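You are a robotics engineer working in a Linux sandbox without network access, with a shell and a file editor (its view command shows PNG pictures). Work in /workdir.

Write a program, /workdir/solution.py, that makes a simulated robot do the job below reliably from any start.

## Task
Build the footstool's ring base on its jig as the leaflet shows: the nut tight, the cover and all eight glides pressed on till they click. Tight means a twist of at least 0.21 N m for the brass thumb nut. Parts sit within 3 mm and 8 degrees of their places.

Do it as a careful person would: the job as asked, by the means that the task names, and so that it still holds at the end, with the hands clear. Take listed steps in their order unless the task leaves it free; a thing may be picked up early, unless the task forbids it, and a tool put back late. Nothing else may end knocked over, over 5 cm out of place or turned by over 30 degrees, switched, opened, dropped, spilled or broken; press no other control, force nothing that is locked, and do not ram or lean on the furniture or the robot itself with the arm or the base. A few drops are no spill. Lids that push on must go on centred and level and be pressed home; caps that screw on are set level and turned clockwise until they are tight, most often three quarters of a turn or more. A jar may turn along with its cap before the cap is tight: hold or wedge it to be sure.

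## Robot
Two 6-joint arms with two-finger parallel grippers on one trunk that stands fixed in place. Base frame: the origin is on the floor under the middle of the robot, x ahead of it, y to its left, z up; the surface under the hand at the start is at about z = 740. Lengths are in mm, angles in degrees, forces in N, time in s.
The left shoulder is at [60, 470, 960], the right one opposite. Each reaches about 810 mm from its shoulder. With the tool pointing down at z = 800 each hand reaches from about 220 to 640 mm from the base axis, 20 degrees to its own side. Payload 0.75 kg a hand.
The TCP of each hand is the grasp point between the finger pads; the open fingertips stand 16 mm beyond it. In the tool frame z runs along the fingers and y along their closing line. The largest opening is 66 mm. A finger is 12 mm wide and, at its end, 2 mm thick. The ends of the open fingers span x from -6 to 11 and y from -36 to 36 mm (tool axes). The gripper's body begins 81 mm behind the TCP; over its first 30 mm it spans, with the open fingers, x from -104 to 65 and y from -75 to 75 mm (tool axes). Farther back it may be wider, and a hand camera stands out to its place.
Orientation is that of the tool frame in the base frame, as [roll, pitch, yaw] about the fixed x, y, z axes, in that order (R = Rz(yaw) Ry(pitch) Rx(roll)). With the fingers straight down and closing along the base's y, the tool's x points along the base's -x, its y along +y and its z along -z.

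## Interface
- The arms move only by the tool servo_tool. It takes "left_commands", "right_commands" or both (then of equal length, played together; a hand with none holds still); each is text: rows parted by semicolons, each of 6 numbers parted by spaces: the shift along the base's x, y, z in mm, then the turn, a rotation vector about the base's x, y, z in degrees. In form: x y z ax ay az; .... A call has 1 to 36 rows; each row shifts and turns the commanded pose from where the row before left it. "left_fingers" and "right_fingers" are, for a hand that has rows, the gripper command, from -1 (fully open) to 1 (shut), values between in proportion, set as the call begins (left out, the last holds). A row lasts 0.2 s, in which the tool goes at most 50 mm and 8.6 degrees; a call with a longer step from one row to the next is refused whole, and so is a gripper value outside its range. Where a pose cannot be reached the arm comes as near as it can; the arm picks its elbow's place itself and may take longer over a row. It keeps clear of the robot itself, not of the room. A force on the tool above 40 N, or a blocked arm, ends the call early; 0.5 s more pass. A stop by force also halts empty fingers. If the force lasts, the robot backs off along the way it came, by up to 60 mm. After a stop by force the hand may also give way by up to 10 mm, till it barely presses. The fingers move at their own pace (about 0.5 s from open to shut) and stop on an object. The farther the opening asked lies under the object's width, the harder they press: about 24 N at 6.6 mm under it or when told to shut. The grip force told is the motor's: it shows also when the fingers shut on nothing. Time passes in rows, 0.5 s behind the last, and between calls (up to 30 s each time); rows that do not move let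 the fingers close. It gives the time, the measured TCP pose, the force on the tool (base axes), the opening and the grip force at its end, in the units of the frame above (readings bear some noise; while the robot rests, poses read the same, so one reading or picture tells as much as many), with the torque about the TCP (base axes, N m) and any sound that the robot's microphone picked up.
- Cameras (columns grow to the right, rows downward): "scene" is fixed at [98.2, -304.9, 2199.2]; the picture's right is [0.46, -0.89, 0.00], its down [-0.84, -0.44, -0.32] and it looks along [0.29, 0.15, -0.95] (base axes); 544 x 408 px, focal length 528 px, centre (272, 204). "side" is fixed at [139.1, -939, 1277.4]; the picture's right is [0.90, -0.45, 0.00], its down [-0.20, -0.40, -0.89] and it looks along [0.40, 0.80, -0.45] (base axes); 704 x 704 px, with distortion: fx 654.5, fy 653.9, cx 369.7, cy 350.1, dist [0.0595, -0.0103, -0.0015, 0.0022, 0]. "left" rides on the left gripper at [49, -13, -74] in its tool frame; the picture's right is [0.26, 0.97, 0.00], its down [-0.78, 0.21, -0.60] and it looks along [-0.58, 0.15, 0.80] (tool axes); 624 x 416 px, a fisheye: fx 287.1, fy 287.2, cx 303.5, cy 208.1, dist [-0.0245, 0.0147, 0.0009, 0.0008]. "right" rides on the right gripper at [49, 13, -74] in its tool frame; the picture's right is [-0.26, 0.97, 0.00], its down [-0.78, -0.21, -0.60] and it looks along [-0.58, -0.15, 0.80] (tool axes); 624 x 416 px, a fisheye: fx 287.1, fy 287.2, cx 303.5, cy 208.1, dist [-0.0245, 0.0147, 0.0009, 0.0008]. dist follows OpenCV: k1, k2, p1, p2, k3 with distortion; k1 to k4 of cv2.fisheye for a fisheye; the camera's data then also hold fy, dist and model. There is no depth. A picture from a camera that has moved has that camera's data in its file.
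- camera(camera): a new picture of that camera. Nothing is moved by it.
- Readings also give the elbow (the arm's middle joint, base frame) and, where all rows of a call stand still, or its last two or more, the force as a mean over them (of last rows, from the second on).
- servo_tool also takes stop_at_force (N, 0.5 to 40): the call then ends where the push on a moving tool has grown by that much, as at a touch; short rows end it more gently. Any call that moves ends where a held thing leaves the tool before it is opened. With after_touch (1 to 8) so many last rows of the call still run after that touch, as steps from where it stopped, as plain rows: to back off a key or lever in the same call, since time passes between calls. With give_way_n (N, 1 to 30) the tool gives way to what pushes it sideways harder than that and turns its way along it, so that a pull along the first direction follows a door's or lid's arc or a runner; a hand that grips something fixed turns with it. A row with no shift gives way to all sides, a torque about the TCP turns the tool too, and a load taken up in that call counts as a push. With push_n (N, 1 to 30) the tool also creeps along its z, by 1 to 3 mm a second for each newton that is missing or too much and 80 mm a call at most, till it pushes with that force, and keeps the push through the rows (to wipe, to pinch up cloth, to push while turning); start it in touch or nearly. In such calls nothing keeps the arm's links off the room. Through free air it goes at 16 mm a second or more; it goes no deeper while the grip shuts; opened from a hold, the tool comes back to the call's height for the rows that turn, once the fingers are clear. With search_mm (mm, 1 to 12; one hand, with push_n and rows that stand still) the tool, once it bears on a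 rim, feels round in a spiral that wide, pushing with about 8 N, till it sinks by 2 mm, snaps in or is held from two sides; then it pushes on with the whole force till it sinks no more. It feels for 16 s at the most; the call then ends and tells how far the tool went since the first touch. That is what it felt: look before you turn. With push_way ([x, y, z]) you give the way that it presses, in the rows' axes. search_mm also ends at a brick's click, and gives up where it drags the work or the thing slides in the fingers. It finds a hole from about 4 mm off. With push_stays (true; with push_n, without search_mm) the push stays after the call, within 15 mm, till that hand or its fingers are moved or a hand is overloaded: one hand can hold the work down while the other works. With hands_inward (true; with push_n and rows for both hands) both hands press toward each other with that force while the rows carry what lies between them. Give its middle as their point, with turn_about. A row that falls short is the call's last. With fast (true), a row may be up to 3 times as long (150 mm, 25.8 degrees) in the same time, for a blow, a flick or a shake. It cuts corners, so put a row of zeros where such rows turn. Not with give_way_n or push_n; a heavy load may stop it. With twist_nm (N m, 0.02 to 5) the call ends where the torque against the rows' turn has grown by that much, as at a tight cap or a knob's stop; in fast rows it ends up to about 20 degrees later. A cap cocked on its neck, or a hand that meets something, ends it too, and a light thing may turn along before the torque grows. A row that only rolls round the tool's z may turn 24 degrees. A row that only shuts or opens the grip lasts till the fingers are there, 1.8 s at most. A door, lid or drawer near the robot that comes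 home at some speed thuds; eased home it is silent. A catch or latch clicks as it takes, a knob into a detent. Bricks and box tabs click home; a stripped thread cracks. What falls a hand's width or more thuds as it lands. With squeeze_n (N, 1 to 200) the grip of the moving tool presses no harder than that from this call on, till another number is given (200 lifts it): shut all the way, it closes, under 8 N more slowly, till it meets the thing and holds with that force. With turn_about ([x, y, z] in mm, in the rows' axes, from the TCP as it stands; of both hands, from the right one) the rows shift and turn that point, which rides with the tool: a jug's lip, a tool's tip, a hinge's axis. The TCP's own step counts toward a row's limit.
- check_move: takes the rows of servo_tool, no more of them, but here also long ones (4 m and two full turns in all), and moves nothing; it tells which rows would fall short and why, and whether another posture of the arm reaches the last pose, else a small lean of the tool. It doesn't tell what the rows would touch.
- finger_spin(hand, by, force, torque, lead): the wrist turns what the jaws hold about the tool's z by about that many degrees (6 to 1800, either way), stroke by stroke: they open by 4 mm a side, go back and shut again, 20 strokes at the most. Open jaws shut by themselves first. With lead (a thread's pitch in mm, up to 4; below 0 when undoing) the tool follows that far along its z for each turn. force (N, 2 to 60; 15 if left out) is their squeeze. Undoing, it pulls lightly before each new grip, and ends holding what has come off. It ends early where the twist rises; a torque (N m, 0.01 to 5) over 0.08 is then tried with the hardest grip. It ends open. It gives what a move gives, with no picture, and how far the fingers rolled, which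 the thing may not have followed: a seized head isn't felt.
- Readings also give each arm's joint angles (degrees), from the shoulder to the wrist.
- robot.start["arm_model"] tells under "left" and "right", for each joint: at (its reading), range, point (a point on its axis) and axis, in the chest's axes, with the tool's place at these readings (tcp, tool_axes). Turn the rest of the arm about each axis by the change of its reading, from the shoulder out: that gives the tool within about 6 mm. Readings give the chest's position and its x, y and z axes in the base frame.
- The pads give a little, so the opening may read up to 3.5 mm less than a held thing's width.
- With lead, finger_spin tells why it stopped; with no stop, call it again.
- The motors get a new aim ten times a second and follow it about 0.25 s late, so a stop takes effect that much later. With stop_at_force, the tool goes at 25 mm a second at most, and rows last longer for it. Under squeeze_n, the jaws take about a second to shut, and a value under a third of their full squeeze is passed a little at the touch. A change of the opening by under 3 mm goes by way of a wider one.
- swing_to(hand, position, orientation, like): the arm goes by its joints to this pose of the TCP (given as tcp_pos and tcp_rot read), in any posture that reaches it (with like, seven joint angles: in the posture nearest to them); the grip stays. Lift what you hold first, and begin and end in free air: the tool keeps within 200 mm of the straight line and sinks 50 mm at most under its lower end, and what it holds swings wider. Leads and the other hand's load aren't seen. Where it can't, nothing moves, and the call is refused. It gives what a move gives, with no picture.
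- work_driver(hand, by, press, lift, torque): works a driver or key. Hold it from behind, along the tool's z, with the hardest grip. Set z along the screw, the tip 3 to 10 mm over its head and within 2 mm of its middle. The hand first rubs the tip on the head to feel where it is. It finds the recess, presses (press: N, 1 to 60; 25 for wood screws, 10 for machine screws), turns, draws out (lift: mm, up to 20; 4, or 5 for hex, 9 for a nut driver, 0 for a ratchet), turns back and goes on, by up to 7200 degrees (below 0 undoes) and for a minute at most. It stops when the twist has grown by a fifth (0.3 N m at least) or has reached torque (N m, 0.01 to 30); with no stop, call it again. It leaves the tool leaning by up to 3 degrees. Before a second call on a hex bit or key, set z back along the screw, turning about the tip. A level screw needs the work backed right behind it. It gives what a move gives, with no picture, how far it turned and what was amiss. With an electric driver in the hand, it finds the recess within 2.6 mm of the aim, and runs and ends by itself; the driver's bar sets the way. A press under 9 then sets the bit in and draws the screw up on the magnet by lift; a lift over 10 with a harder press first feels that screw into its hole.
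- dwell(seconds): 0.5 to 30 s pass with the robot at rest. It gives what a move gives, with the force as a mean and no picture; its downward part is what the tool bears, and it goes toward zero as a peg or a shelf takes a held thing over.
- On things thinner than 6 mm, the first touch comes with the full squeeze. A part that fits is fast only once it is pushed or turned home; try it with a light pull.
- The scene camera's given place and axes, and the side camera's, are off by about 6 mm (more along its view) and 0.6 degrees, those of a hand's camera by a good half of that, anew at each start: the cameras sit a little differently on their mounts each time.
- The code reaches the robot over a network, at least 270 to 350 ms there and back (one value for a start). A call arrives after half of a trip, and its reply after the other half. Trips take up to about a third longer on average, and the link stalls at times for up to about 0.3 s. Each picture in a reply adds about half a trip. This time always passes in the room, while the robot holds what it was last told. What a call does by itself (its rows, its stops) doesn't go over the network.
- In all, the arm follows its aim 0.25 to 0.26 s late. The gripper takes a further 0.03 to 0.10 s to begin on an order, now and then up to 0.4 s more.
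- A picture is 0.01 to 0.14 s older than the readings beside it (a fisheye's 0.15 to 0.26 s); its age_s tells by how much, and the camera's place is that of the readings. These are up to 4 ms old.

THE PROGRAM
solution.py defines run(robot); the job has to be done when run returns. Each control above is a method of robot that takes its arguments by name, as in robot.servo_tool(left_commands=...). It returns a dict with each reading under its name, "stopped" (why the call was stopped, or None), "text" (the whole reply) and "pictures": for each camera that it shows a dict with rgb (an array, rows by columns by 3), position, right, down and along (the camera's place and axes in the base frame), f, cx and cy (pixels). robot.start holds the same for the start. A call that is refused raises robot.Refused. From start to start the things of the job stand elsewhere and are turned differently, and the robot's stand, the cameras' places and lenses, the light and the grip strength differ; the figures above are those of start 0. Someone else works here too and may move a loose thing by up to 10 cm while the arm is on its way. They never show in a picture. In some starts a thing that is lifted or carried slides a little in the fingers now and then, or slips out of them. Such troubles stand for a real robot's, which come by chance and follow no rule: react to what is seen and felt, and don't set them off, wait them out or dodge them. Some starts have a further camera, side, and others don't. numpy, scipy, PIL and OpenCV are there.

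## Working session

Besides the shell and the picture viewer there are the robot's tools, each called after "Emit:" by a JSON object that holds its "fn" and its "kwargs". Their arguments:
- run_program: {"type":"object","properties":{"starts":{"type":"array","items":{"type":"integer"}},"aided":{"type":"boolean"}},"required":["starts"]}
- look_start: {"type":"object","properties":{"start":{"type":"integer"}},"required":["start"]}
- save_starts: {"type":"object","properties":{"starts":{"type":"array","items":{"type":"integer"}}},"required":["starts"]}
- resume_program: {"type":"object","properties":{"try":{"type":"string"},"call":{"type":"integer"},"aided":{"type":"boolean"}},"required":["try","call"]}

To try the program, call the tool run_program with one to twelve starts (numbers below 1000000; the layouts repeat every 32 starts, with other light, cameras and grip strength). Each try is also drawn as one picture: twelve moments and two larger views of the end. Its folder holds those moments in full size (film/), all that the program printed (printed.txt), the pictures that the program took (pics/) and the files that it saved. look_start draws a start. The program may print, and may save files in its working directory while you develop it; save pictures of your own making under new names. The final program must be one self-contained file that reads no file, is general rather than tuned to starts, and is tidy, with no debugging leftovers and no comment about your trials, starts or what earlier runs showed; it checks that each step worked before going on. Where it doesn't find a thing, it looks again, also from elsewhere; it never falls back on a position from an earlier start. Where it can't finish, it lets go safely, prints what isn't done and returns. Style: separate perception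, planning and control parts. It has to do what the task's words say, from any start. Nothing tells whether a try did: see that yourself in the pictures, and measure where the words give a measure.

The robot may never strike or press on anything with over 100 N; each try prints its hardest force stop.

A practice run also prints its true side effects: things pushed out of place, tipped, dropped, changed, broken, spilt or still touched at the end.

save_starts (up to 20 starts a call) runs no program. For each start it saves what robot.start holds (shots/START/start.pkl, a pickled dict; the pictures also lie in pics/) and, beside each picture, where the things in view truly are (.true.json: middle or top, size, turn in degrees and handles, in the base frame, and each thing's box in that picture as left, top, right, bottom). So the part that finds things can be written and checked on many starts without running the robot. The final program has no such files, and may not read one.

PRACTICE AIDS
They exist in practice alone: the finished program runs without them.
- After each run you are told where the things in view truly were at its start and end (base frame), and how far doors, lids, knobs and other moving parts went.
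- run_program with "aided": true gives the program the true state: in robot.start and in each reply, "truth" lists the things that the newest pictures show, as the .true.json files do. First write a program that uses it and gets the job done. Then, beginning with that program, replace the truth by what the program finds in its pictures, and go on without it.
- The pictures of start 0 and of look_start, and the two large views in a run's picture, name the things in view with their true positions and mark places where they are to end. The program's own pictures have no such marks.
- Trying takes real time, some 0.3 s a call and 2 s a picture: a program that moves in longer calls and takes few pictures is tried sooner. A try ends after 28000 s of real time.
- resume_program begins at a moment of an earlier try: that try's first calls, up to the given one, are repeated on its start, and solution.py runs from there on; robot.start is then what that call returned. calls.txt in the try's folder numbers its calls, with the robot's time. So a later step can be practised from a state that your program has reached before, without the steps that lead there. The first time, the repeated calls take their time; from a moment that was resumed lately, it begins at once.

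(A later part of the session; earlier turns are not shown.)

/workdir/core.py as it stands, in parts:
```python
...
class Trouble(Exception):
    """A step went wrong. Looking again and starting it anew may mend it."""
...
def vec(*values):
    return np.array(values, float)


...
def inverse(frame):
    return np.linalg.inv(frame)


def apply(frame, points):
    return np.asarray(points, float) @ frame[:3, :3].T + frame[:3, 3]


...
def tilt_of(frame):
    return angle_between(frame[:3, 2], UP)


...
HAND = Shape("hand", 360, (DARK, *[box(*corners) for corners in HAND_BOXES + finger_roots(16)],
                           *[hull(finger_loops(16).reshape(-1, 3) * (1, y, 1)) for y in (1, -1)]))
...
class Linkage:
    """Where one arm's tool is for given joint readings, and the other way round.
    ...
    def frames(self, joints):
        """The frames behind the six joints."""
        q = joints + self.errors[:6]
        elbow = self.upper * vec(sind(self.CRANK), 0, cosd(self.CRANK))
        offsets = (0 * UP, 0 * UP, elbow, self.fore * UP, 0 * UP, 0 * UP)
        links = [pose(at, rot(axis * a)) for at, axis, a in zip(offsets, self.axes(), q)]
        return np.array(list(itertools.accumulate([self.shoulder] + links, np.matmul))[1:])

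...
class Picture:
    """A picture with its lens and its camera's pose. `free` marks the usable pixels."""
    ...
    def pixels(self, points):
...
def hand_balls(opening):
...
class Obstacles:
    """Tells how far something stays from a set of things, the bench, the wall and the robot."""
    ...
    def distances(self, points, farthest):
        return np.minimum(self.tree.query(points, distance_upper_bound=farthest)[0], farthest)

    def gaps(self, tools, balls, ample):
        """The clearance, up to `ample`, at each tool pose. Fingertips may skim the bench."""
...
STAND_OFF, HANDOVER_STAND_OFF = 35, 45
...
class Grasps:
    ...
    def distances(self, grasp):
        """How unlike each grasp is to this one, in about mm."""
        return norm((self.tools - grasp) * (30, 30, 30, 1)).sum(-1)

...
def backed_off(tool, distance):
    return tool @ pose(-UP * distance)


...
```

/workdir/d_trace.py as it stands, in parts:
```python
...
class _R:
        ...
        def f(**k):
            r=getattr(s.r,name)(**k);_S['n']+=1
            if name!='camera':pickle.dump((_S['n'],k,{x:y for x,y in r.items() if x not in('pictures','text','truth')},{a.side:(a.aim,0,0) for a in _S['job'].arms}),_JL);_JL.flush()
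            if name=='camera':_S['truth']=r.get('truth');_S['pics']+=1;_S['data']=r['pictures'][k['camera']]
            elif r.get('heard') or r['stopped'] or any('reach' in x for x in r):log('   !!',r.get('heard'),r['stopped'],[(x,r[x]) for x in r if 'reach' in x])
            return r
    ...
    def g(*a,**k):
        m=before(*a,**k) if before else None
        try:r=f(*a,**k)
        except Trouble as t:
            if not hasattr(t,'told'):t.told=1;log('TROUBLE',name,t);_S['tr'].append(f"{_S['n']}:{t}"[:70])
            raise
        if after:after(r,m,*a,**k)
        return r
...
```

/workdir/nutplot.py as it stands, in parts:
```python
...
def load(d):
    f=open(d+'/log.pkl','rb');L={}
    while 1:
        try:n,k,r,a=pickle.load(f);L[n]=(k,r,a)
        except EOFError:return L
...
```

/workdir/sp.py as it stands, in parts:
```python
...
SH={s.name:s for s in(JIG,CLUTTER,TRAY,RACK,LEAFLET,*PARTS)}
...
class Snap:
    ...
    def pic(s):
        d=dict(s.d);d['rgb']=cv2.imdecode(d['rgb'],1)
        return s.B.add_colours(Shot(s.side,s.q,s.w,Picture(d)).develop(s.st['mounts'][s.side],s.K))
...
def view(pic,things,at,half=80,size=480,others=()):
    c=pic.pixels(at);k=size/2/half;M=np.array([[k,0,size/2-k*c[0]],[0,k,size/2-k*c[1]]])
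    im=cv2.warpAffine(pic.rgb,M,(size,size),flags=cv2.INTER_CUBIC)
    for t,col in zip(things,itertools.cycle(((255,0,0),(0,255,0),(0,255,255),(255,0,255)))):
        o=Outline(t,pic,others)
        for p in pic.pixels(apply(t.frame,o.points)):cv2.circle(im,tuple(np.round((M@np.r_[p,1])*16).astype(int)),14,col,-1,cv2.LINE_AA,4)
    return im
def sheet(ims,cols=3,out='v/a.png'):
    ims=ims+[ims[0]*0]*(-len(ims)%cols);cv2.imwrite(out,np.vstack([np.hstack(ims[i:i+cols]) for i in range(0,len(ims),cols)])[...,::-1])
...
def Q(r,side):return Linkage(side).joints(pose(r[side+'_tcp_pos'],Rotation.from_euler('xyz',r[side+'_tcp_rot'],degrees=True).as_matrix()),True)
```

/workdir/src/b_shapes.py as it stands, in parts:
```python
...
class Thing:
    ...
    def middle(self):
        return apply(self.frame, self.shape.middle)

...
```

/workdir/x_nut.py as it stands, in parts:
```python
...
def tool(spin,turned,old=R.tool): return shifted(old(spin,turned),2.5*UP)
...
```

Emit:
{"fn": "resume_program", "kwargs": {"try": "035_start102", "call": 720, "aided": true}}

```text
start 102: the program ran to its end; ended at 1475 s after 14 calls; force stops 0; side effects: none; picture: runs/038_start102/film.png
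truly, at the start (base frame, mm): stool leg middle [412.0, 421.0, 761.0], turned -90.0 degrees; stool leg middle [476.0, 433.0, 759.0], turned 97.0 degrees; stool leg middle [586.0, 420.0, 757.0], turned 72.0 degrees; stool leg middle [703.0, 379.0, 749.0], turned 136.0 degrees; stool hub middle [657.0, -176.0, 781.0], turned -43.0 degrees; clamp disc middle [597.0, -281.0, 759.0], turned -90.0 degrees; brass thumb nut middle [502.0, -395.0, 746.0], turned -136.0 degrees; hub cover middle [331.0, -208.0, 750.0], turned 55.0 degrees; ring glide middle [367.0, -362.0, 747.0], turned -81.0 degrees; ring glide middle [528.0, -273.0, 756.0], turned -61.0 degrees; ring glide middle [499.0, -193.0, 756.0], turned 101.0 degrees; ring glide middle [557.0, -118.0, 752.0], turned 137.0 degrees; ring glide middle [553.0, -225.0, 756.0], turned -39.0 degrees; ring glide middle [650.0, -363.0, 747.0], turned -74.0 degrees; ring glide middle [316.0, -84.0, 747.0], turned -60.0 degrees; ring glide middle [460.0, -289.0, 756.0], turned 155.0 degrees
truly, at the end (base frame, mm): stool leg middle [455.0, 134.0, 820.0], turned 135.0 degrees; stool leg middle [454.0, 15.0, 820.0], turned -135.0 degrees; stool leg middle [572.0, 14.0, 820.0], turned -45.0 degrees; stool leg middle [574.0, 133.0, 820.0], turned 45.0 degrees; stool hub middle [514.0, 74.0, 789.0], turned -2.0 degrees; clamp disc middle [515.0, 74.0, 809.0], turned 146.0 degrees; brass thumb nut middle [514.0, 74.0, 819.0], turned -21.0 degrees; hub cover middle [514.0, 74.0, 824.0], turned -52.0 degrees; ring glide middle [369.0, 74.0, 853.0], turned 90.0 degrees; ring glide middle [411.0, 177.0, 853.0], turned -19.0 degrees; ring glide middle [617.0, -29.0, 853.0], turned -177.0 degrees; ring glide middle [557.0, -118.0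, 752.0], turned 137.0 degrees; ring glide middle [514.0, 219.0, 853.0], turned -91.0 degrees; ring glide middle [650.0, -363.0, 747.0], turned -74.0 degrees; ring glide middle [411.0, -28.0, 853.0], turned -3.0 degrees; ring glide middle [514.0, -71.0, 853.0], turned -48.0 degrees
heard None
[([514.0, 219.0, 853.0], 0)]
clicked now False
[([514.0, 219.0, 853.0], 0)]
GAVE UP at 19 691 calls 3 pics 0 cpu None []
```

```bash
cd /workdir; sed -n '812,878p' runs/035_start102/calls.txt | awk '{printf "%s:%s%s ", $1,$2,($4=="camera"?"C":"")}'; python3 - <<'E'
import cv2,numpy as np,json
ims=[]
for n in('815','824','886','895','907','909','911','922','935'):
    im=cv2.imread(f'runs/035_start102/pics/{n}_left.png');im=cv2.resize(im,(520,347));cv2.putText(im,n,(5,20),0,.7,(0,255,255),2);ims.append(im)
cv2.imwrite('v/a.png',np.vstack([np.hstack(ims[i:i+3]) for i in(0,3,6)]))
E
```

```text
812:1652.7 813:1653.0C 814:1660.9 815:1666.8 816:1667.2C 817:1668.6 818:1670.2 819:1671.7 820:1673.3 821:1674.9 822:1676.6 823:1678.6 824:1686.4 825:1686.8C 826:1689.3 827:1690.8 828:1692.2 829:1694.2 830:1695.8 831:1697.4 832:1699.5 833:1701.0 834:1701.5C 835:1707.9 836:1709.5 837:1710.9 838:1712.8 839:1714.4 840:1716.0 841:1717.8 842:1719.4 843:1720.7 844:1722.5 845:1725.2 846:1725.6C 847:1728.9 848:1729.3C 849:1735.1 850:1735.5C 851:1736.9 852:1738.8 853:1740.5 854:1742.0 855:1743.6 856:1745.4 857:1747.1 858:1749.2 859:1757.3 860:1760.5 861:1760.8C 862:1763.0 863:1764.5 864:1765.9 865:1767.2 866:1768.5 867:1769.9 868:1772.0 869:1773.7 870:1775.4 871:1777.4 872:1783.5 873:1783.9C 874:1787.1 875:1787.6C 876:1790.4 877:1790.7C 878:1795.4 
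```

View /workdir/v/a.png

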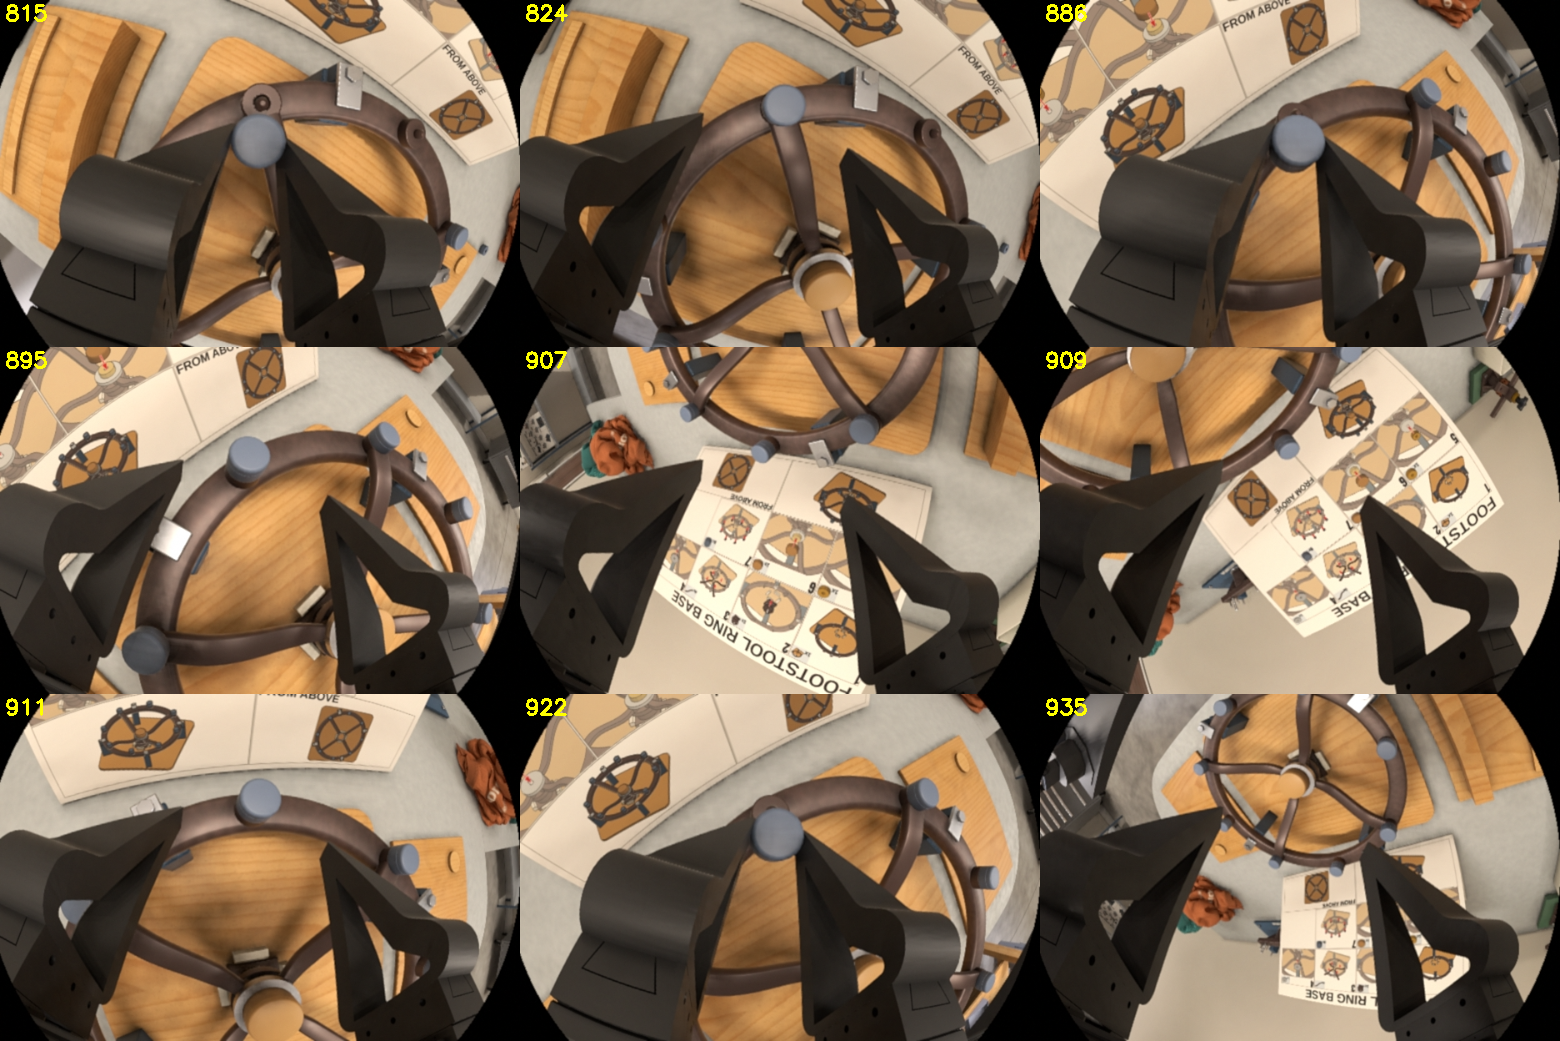

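```bash
cd /workdir; cat src/h_clearance.py; grep -n "def strain" -A32 src/j_grasps.py; cat src/c_linkage.py | sed -n 1,60p; cat > x_press.py <<'E'
r=job.robot.start
print('heard',r.get('heard'),r['left_tcp_pos'],r['left_tcp_rot'],r['left_joint angles'],r['left_width'],r['left_contact_force'])
job.finish=lambda:0
raise Trouble('end')
E
```

```text
# ======================================================================================
# Planning: keeping clear. What moves is a set of balls: rows of x, y, z and radius.
# ======================================================================================

def balls_in(*ranges, swell=0):
    """Balls that fill a box."""
    radius = min(high - low for low, high in ranges) / 2
    axes = []
    for low, high in ranges:
        count = int(np.ceil((high - low - 2 * radius) / (1.5 * radius + 1) - 0.2)) + 1
        axes.append(np.linspace(low + radius, high - radius, count) if count > 1
                    else [(low + high) / 2])
    return [(*centre, radius + swell) for centre in itertools.product(*axes)]


@functools.lru_cache(maxsize=None)
def hand_balls(opening):
    loops, finger, z = finger_loops(opening), [], FINGERTIP - 1
    while z > -52:
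        rear, inner, front, outer = (np.interp(z, loops[:, 0, 2], loops[:, corner, axis])
                                     for corner in (0, 2) for axis in (0, 1))
        radius = (outer - inner) / 2
        finger += balls_in((rear, front), (inner, outer), (z - radius, z + radius))
        z -= max(1.2 * radius, 3)
    balls = finger + [(x, -y, z, radius) for x, y, z, radius in finger] + [(0, 0, -200, 45)]
    for corners in finger_roots(opening) + HAND_BOXES:
        balls += balls_in(*corners, swell=4)
    return np.array(balls)


def laden_balls(shape, grasp, opening):
    """The hand together with the part that it holds."""
    if shape is LEG:
        points, radius = [(x, 0, leg_height(x)) for x in np.linspace(0, LEG_SPAN, 10)], 10.0
    else:
        points, radius = shape.mesh.dots(9, slice(None)), 3.0
    held = np.c_[apply(inverse(grasp), points), np.full(len(points), radius)]
    return np.r_[hand_balls(opening), held]


def body_distances(points):
    """How far points lie from the robot's own stand and shoulders."""
    x, y, z = np.moveaxis(points, -1, 0)
    return np.minimum(np.hypot(np.maximum(x - 130, 0), np.maximum(z - 810, 0)) - 58,
                      np.hypot(x - 60, abs(y) - 470) - 130)


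class Obstacles:
    """Tells how far something stays from a set of things, the bench, the wall and the robot."""

    def __init__(self, things):
        self.things = things
        points = np.vstack([apply(thing.frame, thing.shape.dots) for thing in things])
        self.tree = cKDTree(points, balanced_tree=False)
        self.wall = WALL + next((t.frame[1, 3] for t in things if t.shape is CLUTTER), np.inf)

    def distances(self, points, farthest):
        return np.minimum(self.tree.query(points, distance_upper_bound=farthest)[0], farthest)

    def gaps(self, tools, balls, ample):
        """The clearance, up to `ample`, at each tool pose. Fingertips may skim the bench."""
        centres, radii = apply_each(tools, balls[:, :3]), balls[:, 3]
        heights = centres[..., 2] - radii - floor_under(centres, self.things)
        gaps = np.where(heights < 0, heights - 2, heights + 8 * (radii < 3)).min(1, initial=ample)
        room = np.minimum(body_distances(centres), self.wall - centres[..., 1])
        gaps = np.minimum(gaps, (room - radii).min(1))
        for radius in np.unique(radii):
            distances = self.distances(centres[:, radii == radius], radius + ample)
            gaps = np.minimum(gaps, distances.min(1) - radius)
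        return gaps

    def gaps_along(self, tool, shifts, balls, ample):
        return self.gaps(np.array([shifted(tool, shift) for shift in shifts]), balls, ample)


def raised(linkage, joints, height):
    """Joint angles that lift the tool to a height, drawn in toward the shoulder if need be."""
    tool = linkage.tool(joints)
    inward = -level(linkage.outward(apply(tool, -200 * UP)))
    shifts = [UP * max(height - tool[2, 3], 0) + inward * way for way in range(0, 150, 5)]
    options = linkage.joints(np.array([shifted(tool, shift) for shift in shifts]))
    good = (options[:, 2] > min(joints[2], 30) - 0.1) & (abs(options - joints).max(1) < 60)
    good &= (options[:, 4] > 9) & (options[:, 4] < 124) & (abs(options[:, 5]) < 173)
    return options[good.argmax()] if good.any() else joints


def climb(linkage, corners, height):
    """The corners of a joint path, with more of them by which the tool goes up to a height."""
    corners = list(corners)
    low = linkage.tool(corners[-1])[2, 3]
    for rung in np.linspace(low, height, max(int(np.ceil((height - low) / 45)), 0) + 1)[1:]:
        corners.append(raised(linkage, corners[-1], rung))
    return corners


def filled(linkage, corners):
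    """The joint path through some corners in short steps, and its tool poses."""
    legs = [np.linspace(a, b, int(abs(b - a) @ linkage.SWEEP / 12) + 2)[1:]
            for a, b in zip(corners, corners[1:])]
    path = np.vstack([corners[0]] + legs)
    return path, np.array([linkage.tool(joints) for joints in path])


def way_out(linkage, joints, balls, obstacles):
    """The corners of a short path to where the hand can rise past whatever overhangs it."""
    tool, random = linkage.tool(joints), np.random.default_rng(0)

    def corners(step):
        shares = np.linspace(0, 1, int(np.ceil(norm(step) / 25)) + 1)[1:]
        return [joints] + [linkage.joints(nudged(tool, step * share)) for share in shares]

    def cost(step):
        start = corners(step)
        if not all(linkage.allows(at, 3) and abs(at - joints).max() < 70 for at in start[1:]):
            return np.inf
        tools = filled(linkage, climb(linkage, start, TABLE + PIN_TOP + 50))[1]
        gaps = obstacles.gaps(tools, balls, 8)
        shortfalls = np.maximum(np.minimum(gaps[0] + 0.4 * np.arange(len(gaps)), 8) - gaps, 0)
        return shortfalls.max() + shortfalls.mean() + norm(step) / 50

    best, spread = [(cost(np.zeros(6)), np.zeros(6))], vec(25, 25, 12, 8, 8, 16)
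    for _ in range(8):
        if best[0][0] > 2.5:
            steps = [random.normal(best[k % len(best)][1], spread) for k in range(70)]
            best = sorted(best + [(cost(step), step) for step in steps], key=lambda one: one[0])[:4]
            spread = 0.8 * spread
    return corners(best[0][1])


def route(linkage, start, goal, balls, obstacles):
    """A joint path that keeps clear and slows down near things, or None."""
    low = min(linkage.tool(joints)[2, 3] for joints in (start, goal))
    ends = [way_out(linkage, joints, balls, obstacles) for joints in (start, goal)]
    options = []
    for rise in (0, 30, 60, 100, 140, 190, 250):
        up, down = (climb(linkage, end, low + rise) for end in ends)
        path, tools = filled(linkage, up + down[::-1])
        gaps = obstacles.gaps(tools, balls, 35)
        steps = np.array([step_between(a, b) for a, b in zip(tools, tools[1:])])
        gone = np.r_[0, np.cumsum(norm(steps[:, :3]))]
        wanted = np.minimum(gaps[0] + 0.3 * gone, gaps[-1] + 0.3 * (gone[-1] - gone))
        shortfall = (np.minimum(wanted, 30) - gaps).max()
        graze = max(min(gaps[0], gaps[-1], 8) - 4 - gaps.min(), 0)
        if graze < 8:
            paces = np.interp(gaps[1:], (-2, 2, 10, 35), (5, 12, 12, 42))
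            rows = np.maximum(norm(steps[:, :3]) / paces, norm(steps[:, 3:]) / 8)
            options.append((shortfall + 5 * graze + rise / 40, path, np.r_[0, np.cumsum(rows)]))
            if shortfall < 2:
                break
    if not options:
        return None
    _, path, rows = min(options, key=lambda option: option[0])
    times = np.linspace(0, rows[-1], int(rows[-1]) + 2)[1:]
    return list(np.transpose([np.interp(times, rows, angles) for angles in path.T]))
91:def strain(linkage, tools, opening, obstacles, most_slant=57):
92-    """How awkward each tool pose is for an arm; infinite where it is out of reach or collides."""
93-    shape, tools = tools.shape[:-2], tools.reshape(-1, 4, 4)
94-    slants = np.degrees(np.arccos(np.clip(-tools[:, 2, 2], -1, 1)))
95-    costs, good = np.full(len(tools), np.inf), np.flatnonzero(slants < most_slant)
96-    joints = linkage.joints(tools[good])
97-    fine = linkage.allows(joints)
98-    for near in (shifted(tools[good], 30 * UP), backed_off(tools[good], STAND_OFF)):
99-        near = linkage.joints(near)
100-        fine &= linkage.allows(near) & (abs(near - joints).max(1) < 30)
101-    good, joints = good[fine], joints[fine]
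102-    if len(good):
103-        margins = linkage.margins(joints)
104-        gaps = obstacles.gaps(tools[good], hand_balls(opening), 8)
105-        for back in (12, 24, STAND_OFF):
106-            free = gaps > -1
107-            farther = obstacles.gaps(backed_off(tools[good[free]], back), hand_balls(opening), 8)
108-            gaps[free] = np.minimum(gaps[free], farther)
109-        steepness = tools[good, 2, :3] @ unit(SIGHT_LINE[0] - FINGERTIP * UP)
110-        costs[good] = ((slants[good] / 44) ** 2 + 2.4 * (1 - steepness)
111-                       + 0.7 * (ramp(-margins, -18, 0) ** 2).sum(1) + (joints[:, 5] / 240) ** 2
112-                       + np.minimum(0.07 / sind((joints[:, 2] - linkage.CRANK) / 2) ** 2, 2.2)
113-                       + np.where(gaps > -1, ((8 - gaps) / 4) ** 2, np.inf))
114-    return costs.reshape(shape)
115-
116-
117:def strain_in_air(linkage, tools, obstacles):
118-    """The same for poses in mid-air, which have to leave ample room and play in all joints."""
119-    both = np.array([tools, backed_off(tools, HANDOVER_STAND_OFF)])
120-    joints = linkage.joints(both)
121-    gaps = np.min([obstacles.gaps(some, hand_balls(WIDEST), 50) for some in both], 0)
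122-    good = linkage.allows(joints, -4).all(0) & (np.ptp(joints, axis=0).max(1) < 25) & (gaps > 22)
123-    costs = (3 * (ramp(-linkage.margins(joints).min(0), -25, 0) ** 2).sum(1)
124-             + ramp(-gaps, -50, -22) ** 2 + ((joints[0, :, 3::2] / 230) ** 2).sum(1))
125-    return np.where(good, costs, np.inf)
126-
127-
128-@dataclass(eq=False)
129-class Seat:
130-    """A place for a part, on the thing `base`. It slides down into it by `depth`."""
131-    base: Thing
132-    local: np.ndarray
133-    depth: float = 0
134-
135-    @property
136-    def frame(self):
137-        return self.base.frame @ self.local
138-
139-
140-def free_spots(footprint, radius, shared, bench, linkages, obstacles):
141-    """Spots with room round a footprint's points: a handy one for each arm, and some for both."""
142-    x, y = np.mgrid[-192:200:8, -480:560:8]
143-    spots = apply(bench.home, np.c_[x.ravel(), y.ravel(), 0 * x.ravel()])
144-    spots[:, 2] = floor_under(spots, obstacles.things)
145-    points = spots[:, None] + footprint
146-    room = [obstacles.distances(points + UP * z, radius + 42) - 4 for z in (35, 65, 95)]
147-    room += [obstacles.distances(points + 3 * UP, radius + 38), bench.margin(points)]
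148-    room = np.min(room, (0, 2)) - radius
149-    spots, room = spots[room > 7], room[room > 7]


# ======================================================================================
# Kinematics
# ======================================================================================

class Linkage:
    """Where one arm's tool is for given joint readings, and the other way round.

    `errors` holds what the readings miss: the zeros of the six joints, the shoulder's
    shift and lean, the lengths of the two long links, and a step of the tool."""

    SPREAD = np.r_[1.2, 1.2, 1.2, 2.5, 2.5, 2.5, 7, 5, 4, 0.4, 0.7, 1.5, 1.5,
                   0.7, 0.7, 0.7, 0.25, 0.25, 0.25]
    LOW = vec(-50, -60, 24, -160, 10, -168)
    HIGH = vec(100, 69.3, 160, 160, 121, 168)
    SWEEP = vec(9, 9, 6, 3, 3.5, 1.5)  # about how far the hand moves for a degree of each joint
    CRANK = np.degrees(np.arctan2(60, 300))

    def __init__(self, side, errors=None):
        self.side, self.sign = side, 1 if side == "right" else -1
        self.errors = e = np.zeros(len(self.SPREAD)) if errors is None else errors
        self.shoulder = pose(vec(60, -470 * self.sign, 960) + e[6:9], rot([e[9], e[10], 0]))
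        self.upper, self.fore = np.hypot(60, 300) + e[11], 300 + e[12]
        self.hand = nudged(pose(199.7 * UP), e[13:19])

    def frames(self, joints):
        """The frames behind the six joints."""
        q = joints + self.errors[:6]
        elbow = self.upper * vec(sind(self.CRANK), 0, cosd(self.CRANK))
        offsets = (0 * UP, 0 * UP, elbow, self.fore * UP, 0 * UP, 0 * UP)
        links = [pose(at, rot(axis * a)) for at, axis, a in zip(offsets, self.axes(), q)]
        return np.array(list(itertools.accumulate([self.shoulder] + links, np.matmul))[1:])

    def axes(self):
        roll = self.sign * UP
        return np.array([roll, EY, EY, roll, EY, roll])

    def tool(self, joints):
        return self.frames(joints)[-1] @ self.hand

    def jacobian(self, joints, point):
        """The step of a point that rides on the tool, for one degree of each joint."""
        frames = self.frames(joints)
        axes = np.einsum("nij,nj->ni", frames[:, :3, :3], self.axes())
        return np.c_[np.radians(np.cross(axes, point - frames[:, :3, 3])), axes].T

    def joints(self, tools, nearest=False):
        """The readings that give one tool pose or many; where it is too far, NaN or the nearest."""
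        wrists = inverse(self.shoulder) @ tools @ inverse(self.hand)
        x, y, z = np.moveaxis(wrists[..., :3, 3], -1, 0)
        upper, fore = self.upper, self.fore
        cosine = (x * x + y * y + z * z - upper ** 2 - fore ** 2) / (2 * upper * fore)
        bend = np.arccos(np.where(np.abs(cosine) <= 1, cosine, 1 if nearest else np.nan))
        swing = np.arctan2(y, x)
        lean = (np.arctan2(np.hypot(x, y), z)
                - np.arctan2(fore * np.sin(bend), upper + fore * np.cos(bend)))
        a, b, c = np.moveaxis(wrists[..., :3, :3], (-2, -1), (0, 1))
        a, b = np.cos(swing) * a + np.sin(swing) * b, np.cos(swing) * b - np.sin(swing) * a
        slope = lean + bend
```

Emit:
{"fn": "resume_program", "kwargs": {"try": "035_start102", "call": 832, "aided": true}}

```text
start 102: the program ran to its end; ended at 1700 s after 0 calls; force stops 0; side effects: rb glide4 is still touched; picture: runs/039_start102/film.png
truly, at the start (base frame, mm): stool leg middle [412.0, 421.0, 761.0], turned -90.0 degrees; stool leg middle [476.0, 433.0, 759.0], turned 97.0 degrees; stool leg middle [586.0, 420.0, 757.0], turned 72.0 degrees; stool leg middle [703.0, 379.0, 749.0], turned 136.0 degrees; stool hub middle [657.0, -176.0, 781.0], turned -43.0 degrees; clamp disc middle [597.0, -281.0, 759.0], turned -90.0 degrees; brass thumb nut middle [502.0, -395.0, 746.0], turned -136.0 degrees; hub cover middle [331.0, -208.0, 750.0], turned 55.0 degrees; ring glide middle [367.0, -362.0, 747.0], turned -81.0 degrees; ring glide middle [528.0, -273.0, 756.0], turned -61.0 degrees; ring glide middle [499.0, -193.0, 756.0], turned 101.0 degrees; ring glide middle [557.0, -118.0, 752.0], turned 137.0 degrees; ring glide middle [553.0, -225.0, 756.0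], turned -39.0 degrees; ring glide middle [650.0, -363.0, 747.0], turned -74.0 degrees; ring glide middle [316.0, -84.0, 747.0], turned -60.0 degrees; ring glide middle [460.0, -289.0, 756.0], turned 155.0 degrees
truly, at the end (base frame, mm): stool leg middle [453.0, 134.0, 820.0], turned 136.0 degrees; stool leg middle [454.0, 15.0, 820.0], turned -134.0 degrees; stool leg middle [572.0, 16.0, 820.0], turned -44.0 degrees; stool leg middle [572.0, 135.0, 820.0], turned 46.0 degrees; stool hub middle [513.0, 75.0, 789.0], turned -1.0 degrees; clamp disc middle [514.0, 75.0, 809.0], turned 147.0 degrees; hub cover middle [513.0, 75.0, 824.0], turned -51.0 degrees; ring glide middle [368.0, 74.0, 853.0], turned 90.0 degrees; ring glide middle [410.0, 177.0, 853.0], turned -19.0 degrees; ring glide middle [616.0, -27.0, 853.0], turned -176.0 degrees; ring glide middle [510.0, 223.0, 856.0], turned -93.0 degrees; ring glide middle [658.0, 76.0, 854.0], turned 68.0 degrees; ring glide middle [411.0, -28.0, 853.0], turned -3.0 degrees; ring glide middle [514.0, -70.0, 853.0], turned -47.0 degrees; ring jig middle [513.0, 75.0, 796.0], turned -90.0 degrees; leaflet middle [823.0, 60.0, 873.0], turned -87.0 degrees
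heard pop [634.4, 108.7, 882.3] [-175.8, -52.0, -54.8] [27.1, 45.6, 0.0, 68.5, 49.0, 23.5, 116.0] 32.3 [10.9, -5.9, -2.6]
GAVE UP at 19 677 calls 0 pics 0 cpu None []
```

```bash
cd /workdir; grep -n "HAND_BOXES" -B22 -A16 src/b_shapes.py | sed -n 1,70p; python3 - <<'E'
from sp import *
st=pickle.load(open('runs/036_start102/step19_0677.pkl','rb'));K=Linkage('left',st['arms']['left'][0])
q=vec(27.1,45.6,68.5,49,23.5,116);T=K.tool(q);print(T,180-tilt_of(T))
Th=lambda L:[Thing(SH[n],f,u) for n,f,u in L];F=Th(st['fitted']);g=max(F,key=lambda p:p.middle[1]);print('glide',g.middle,'in tool',apply(inverse(T),g.middle),'up in tool',T[2,:3])
for w in(32,66):
    b=hand_balls(w);c=apply(T,b[:,:3]);d=Obstacles([g]).distances(c,100)-b[:,3];i=d.argsort()[:3];print(w,b[i],d[i])
print(K.frames(q)[:,:3,3])
for back in(-40,-30,-20,-10,0):print(back,Obstacles([g]).gaps(backed_off(T,back)[None],hand_balls(32),50),Obstacles(F+Th(st['fix'])).gaps(backed_off(T,back)[None],hand_balls(32),50))
print(STAND_OFF)
E
```

```text
162-    loops = []
163-    for z, front, outer in rungs:
164-        rear, inner = -1.84 - 0.362 * (16 - z), 0.04 + 0.101 * (16 - z)
165-        loops.append([(rear, inner, z), (front, inner, z), (front, outer, z), (rear, outer, z)])
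166-    return np.array(loops) + EY * opening / 2
167-
168-
169-def fingers_shape(opening):
170-    loops = finger_loops(opening)
171-    loops = np.r_[[np.tile(loops[0].mean(0), (4, 1))], loops, [np.tile(loops[-1].mean(0), (4, 1))]]
172-    shape = Shape("fingers", 360, (DARK, skin(loops), skin(loops[:, ::-1] * (1, -1, 1))))
173-    shape.mesh.sharp[:] = False
174-    return shape
175-
176-
177-def finger_roots(opening):
178-    """The boxes between the fingers and the gripper's rail."""
179-    inner, outer = opening / 2 + 5, opening / 2 + 27
180-    return [((-30, 21), (inner, outer), (-81, -56)), ((-30, 21), (-outer, -inner), (-81, -56))]
181-
182-
183-# The gripper's rail, the wrist, the hand camera and the bracket on the far side of the wrist.
184:HAND_BOXES = [((-27, 27), (-75, 75), (-99, -79)), ((-25, 25), (-28, 28), (-220, -99)),
185-              ((37, 65), (-24, 24), (-92, -68)), ((-104, -25), (-22, 22), (-135, -95))]
186:HAND = Shape("hand", 360, (DARK, *[box(*corners) for corners in HAND_BOXES + finger_roots(16)],
187-                           *[hull(finger_loops(16).reshape(-1, 3) * (1, y, 1)) for y in (1, -1)]))
188-
189-
[[  0.4   -0.76   0.5  629.07]
 [ -0.49  -0.64  -0.59 107.87]
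 [  0.78  -0.01  -0.63 880.2 ]
 [  0.     0.     0.     1.  ]] 50.845863600139836
glide [512.28 223.08 854.48] in tool [-123.02   15.26 -110.49] up in tool [ 0.78 -0.01 -0.63]
32 [[ -84.     0.  -115.    24. ]
 [ -64.5    0.  -115.    24. ]
 [ -45.     0.  -115.    24. ]] [ 6.9  25.38 44.34]
66 [[ -84.     0.  -115.    24. ]
 [ -64.5    0.  -115.    24. ]
 [ -45.     0.  -115.    24. ]] [ 6.9  25.38 44.34]
[[  60.02  469.29  961.05]
 [  60.02  469.29  961.05]
 [ 287.13  351.14 1129.49]
 [ 529.97  226.18 1005.83]
 [ 529.97  226.18 1005.83]
 [ 529.97  226.18 1005.83]]
-40 [19.55] [1.81]
-30 [13.15] [1.51]
-20 [8.29] [4.96]
-10 [6.08] [6.08]
0 [6.9] [6.9]
35
```

View /workdir/runs/039_start102/film.png

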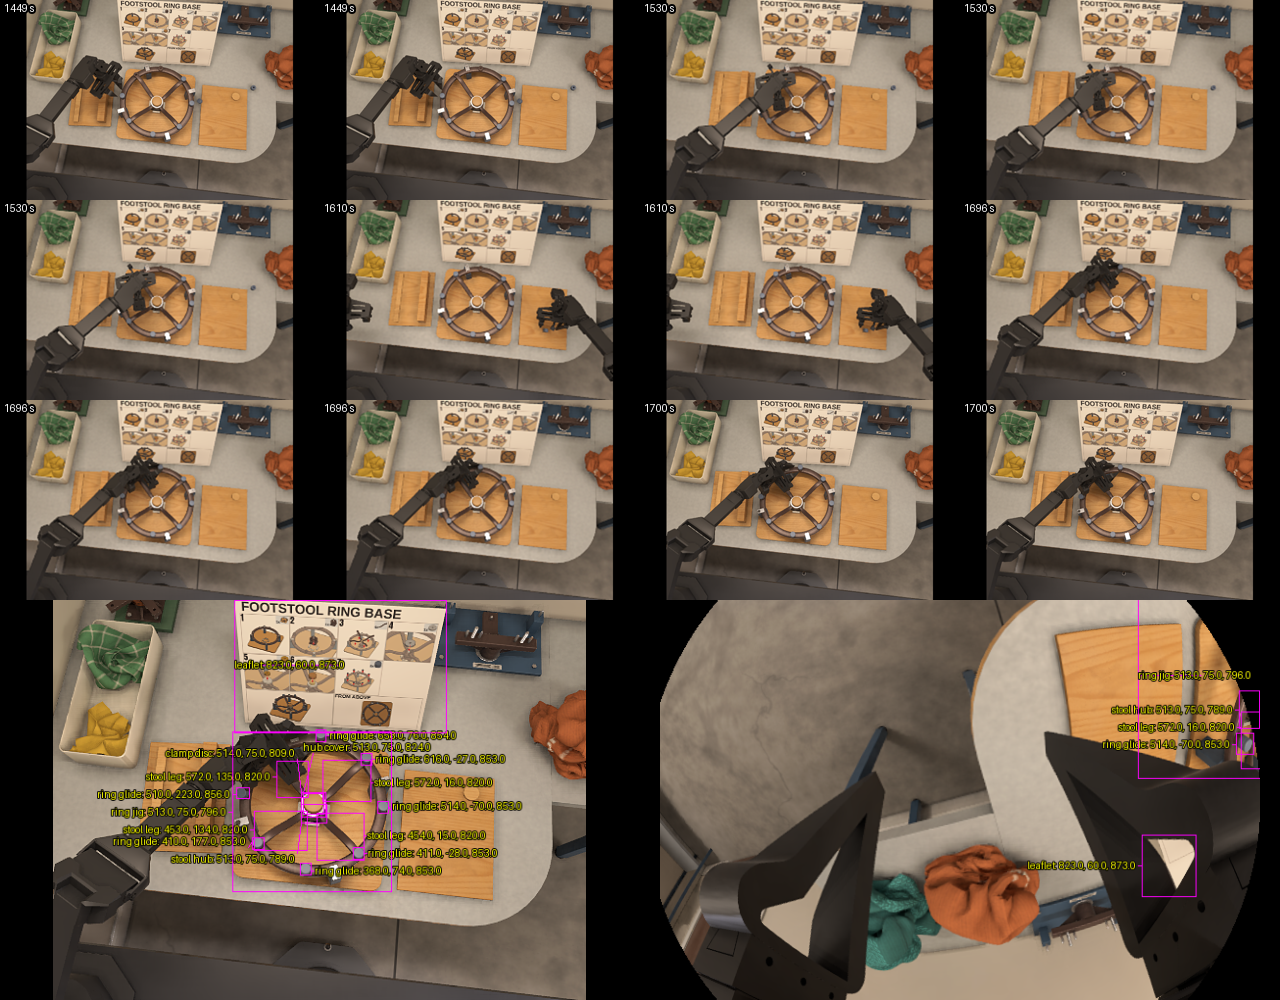

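```bash
cd /workdir; python3 - <<'E'
from sp import *
ims=[]
for d in sorted(glob.glob('shots/*')):
    s=pickle.load(open(d+'/start.pkl','rb'))
    if 'side' not in s['pictures']:continue
    n=int(d.split('/')[-1]);f=sorted(glob.glob(f'runs/0[23]*_start{n}/step02*'))
    if not f:continue
    st=pickle.load(open(f[-1],'rb'));K=Linkage('right',st['arms']['right'][0]);T=K.tool(Q(s,'right'));pic=Picture(s['pictures']['side'])
    at=apply(T,vec(-30,0,-90));c=pic.pixels(at)
    if not(60<c[0]<640 and 60<c[1]<640):continue
    ims.append(view(pic,[Thing(HAND,T)],at,110,500));ims[-1]=np.uint8(255*(ims[-1]/255)**.6)
    if len(ims)==6:break
sheet(ims)
E
```

```text
(no output)
```

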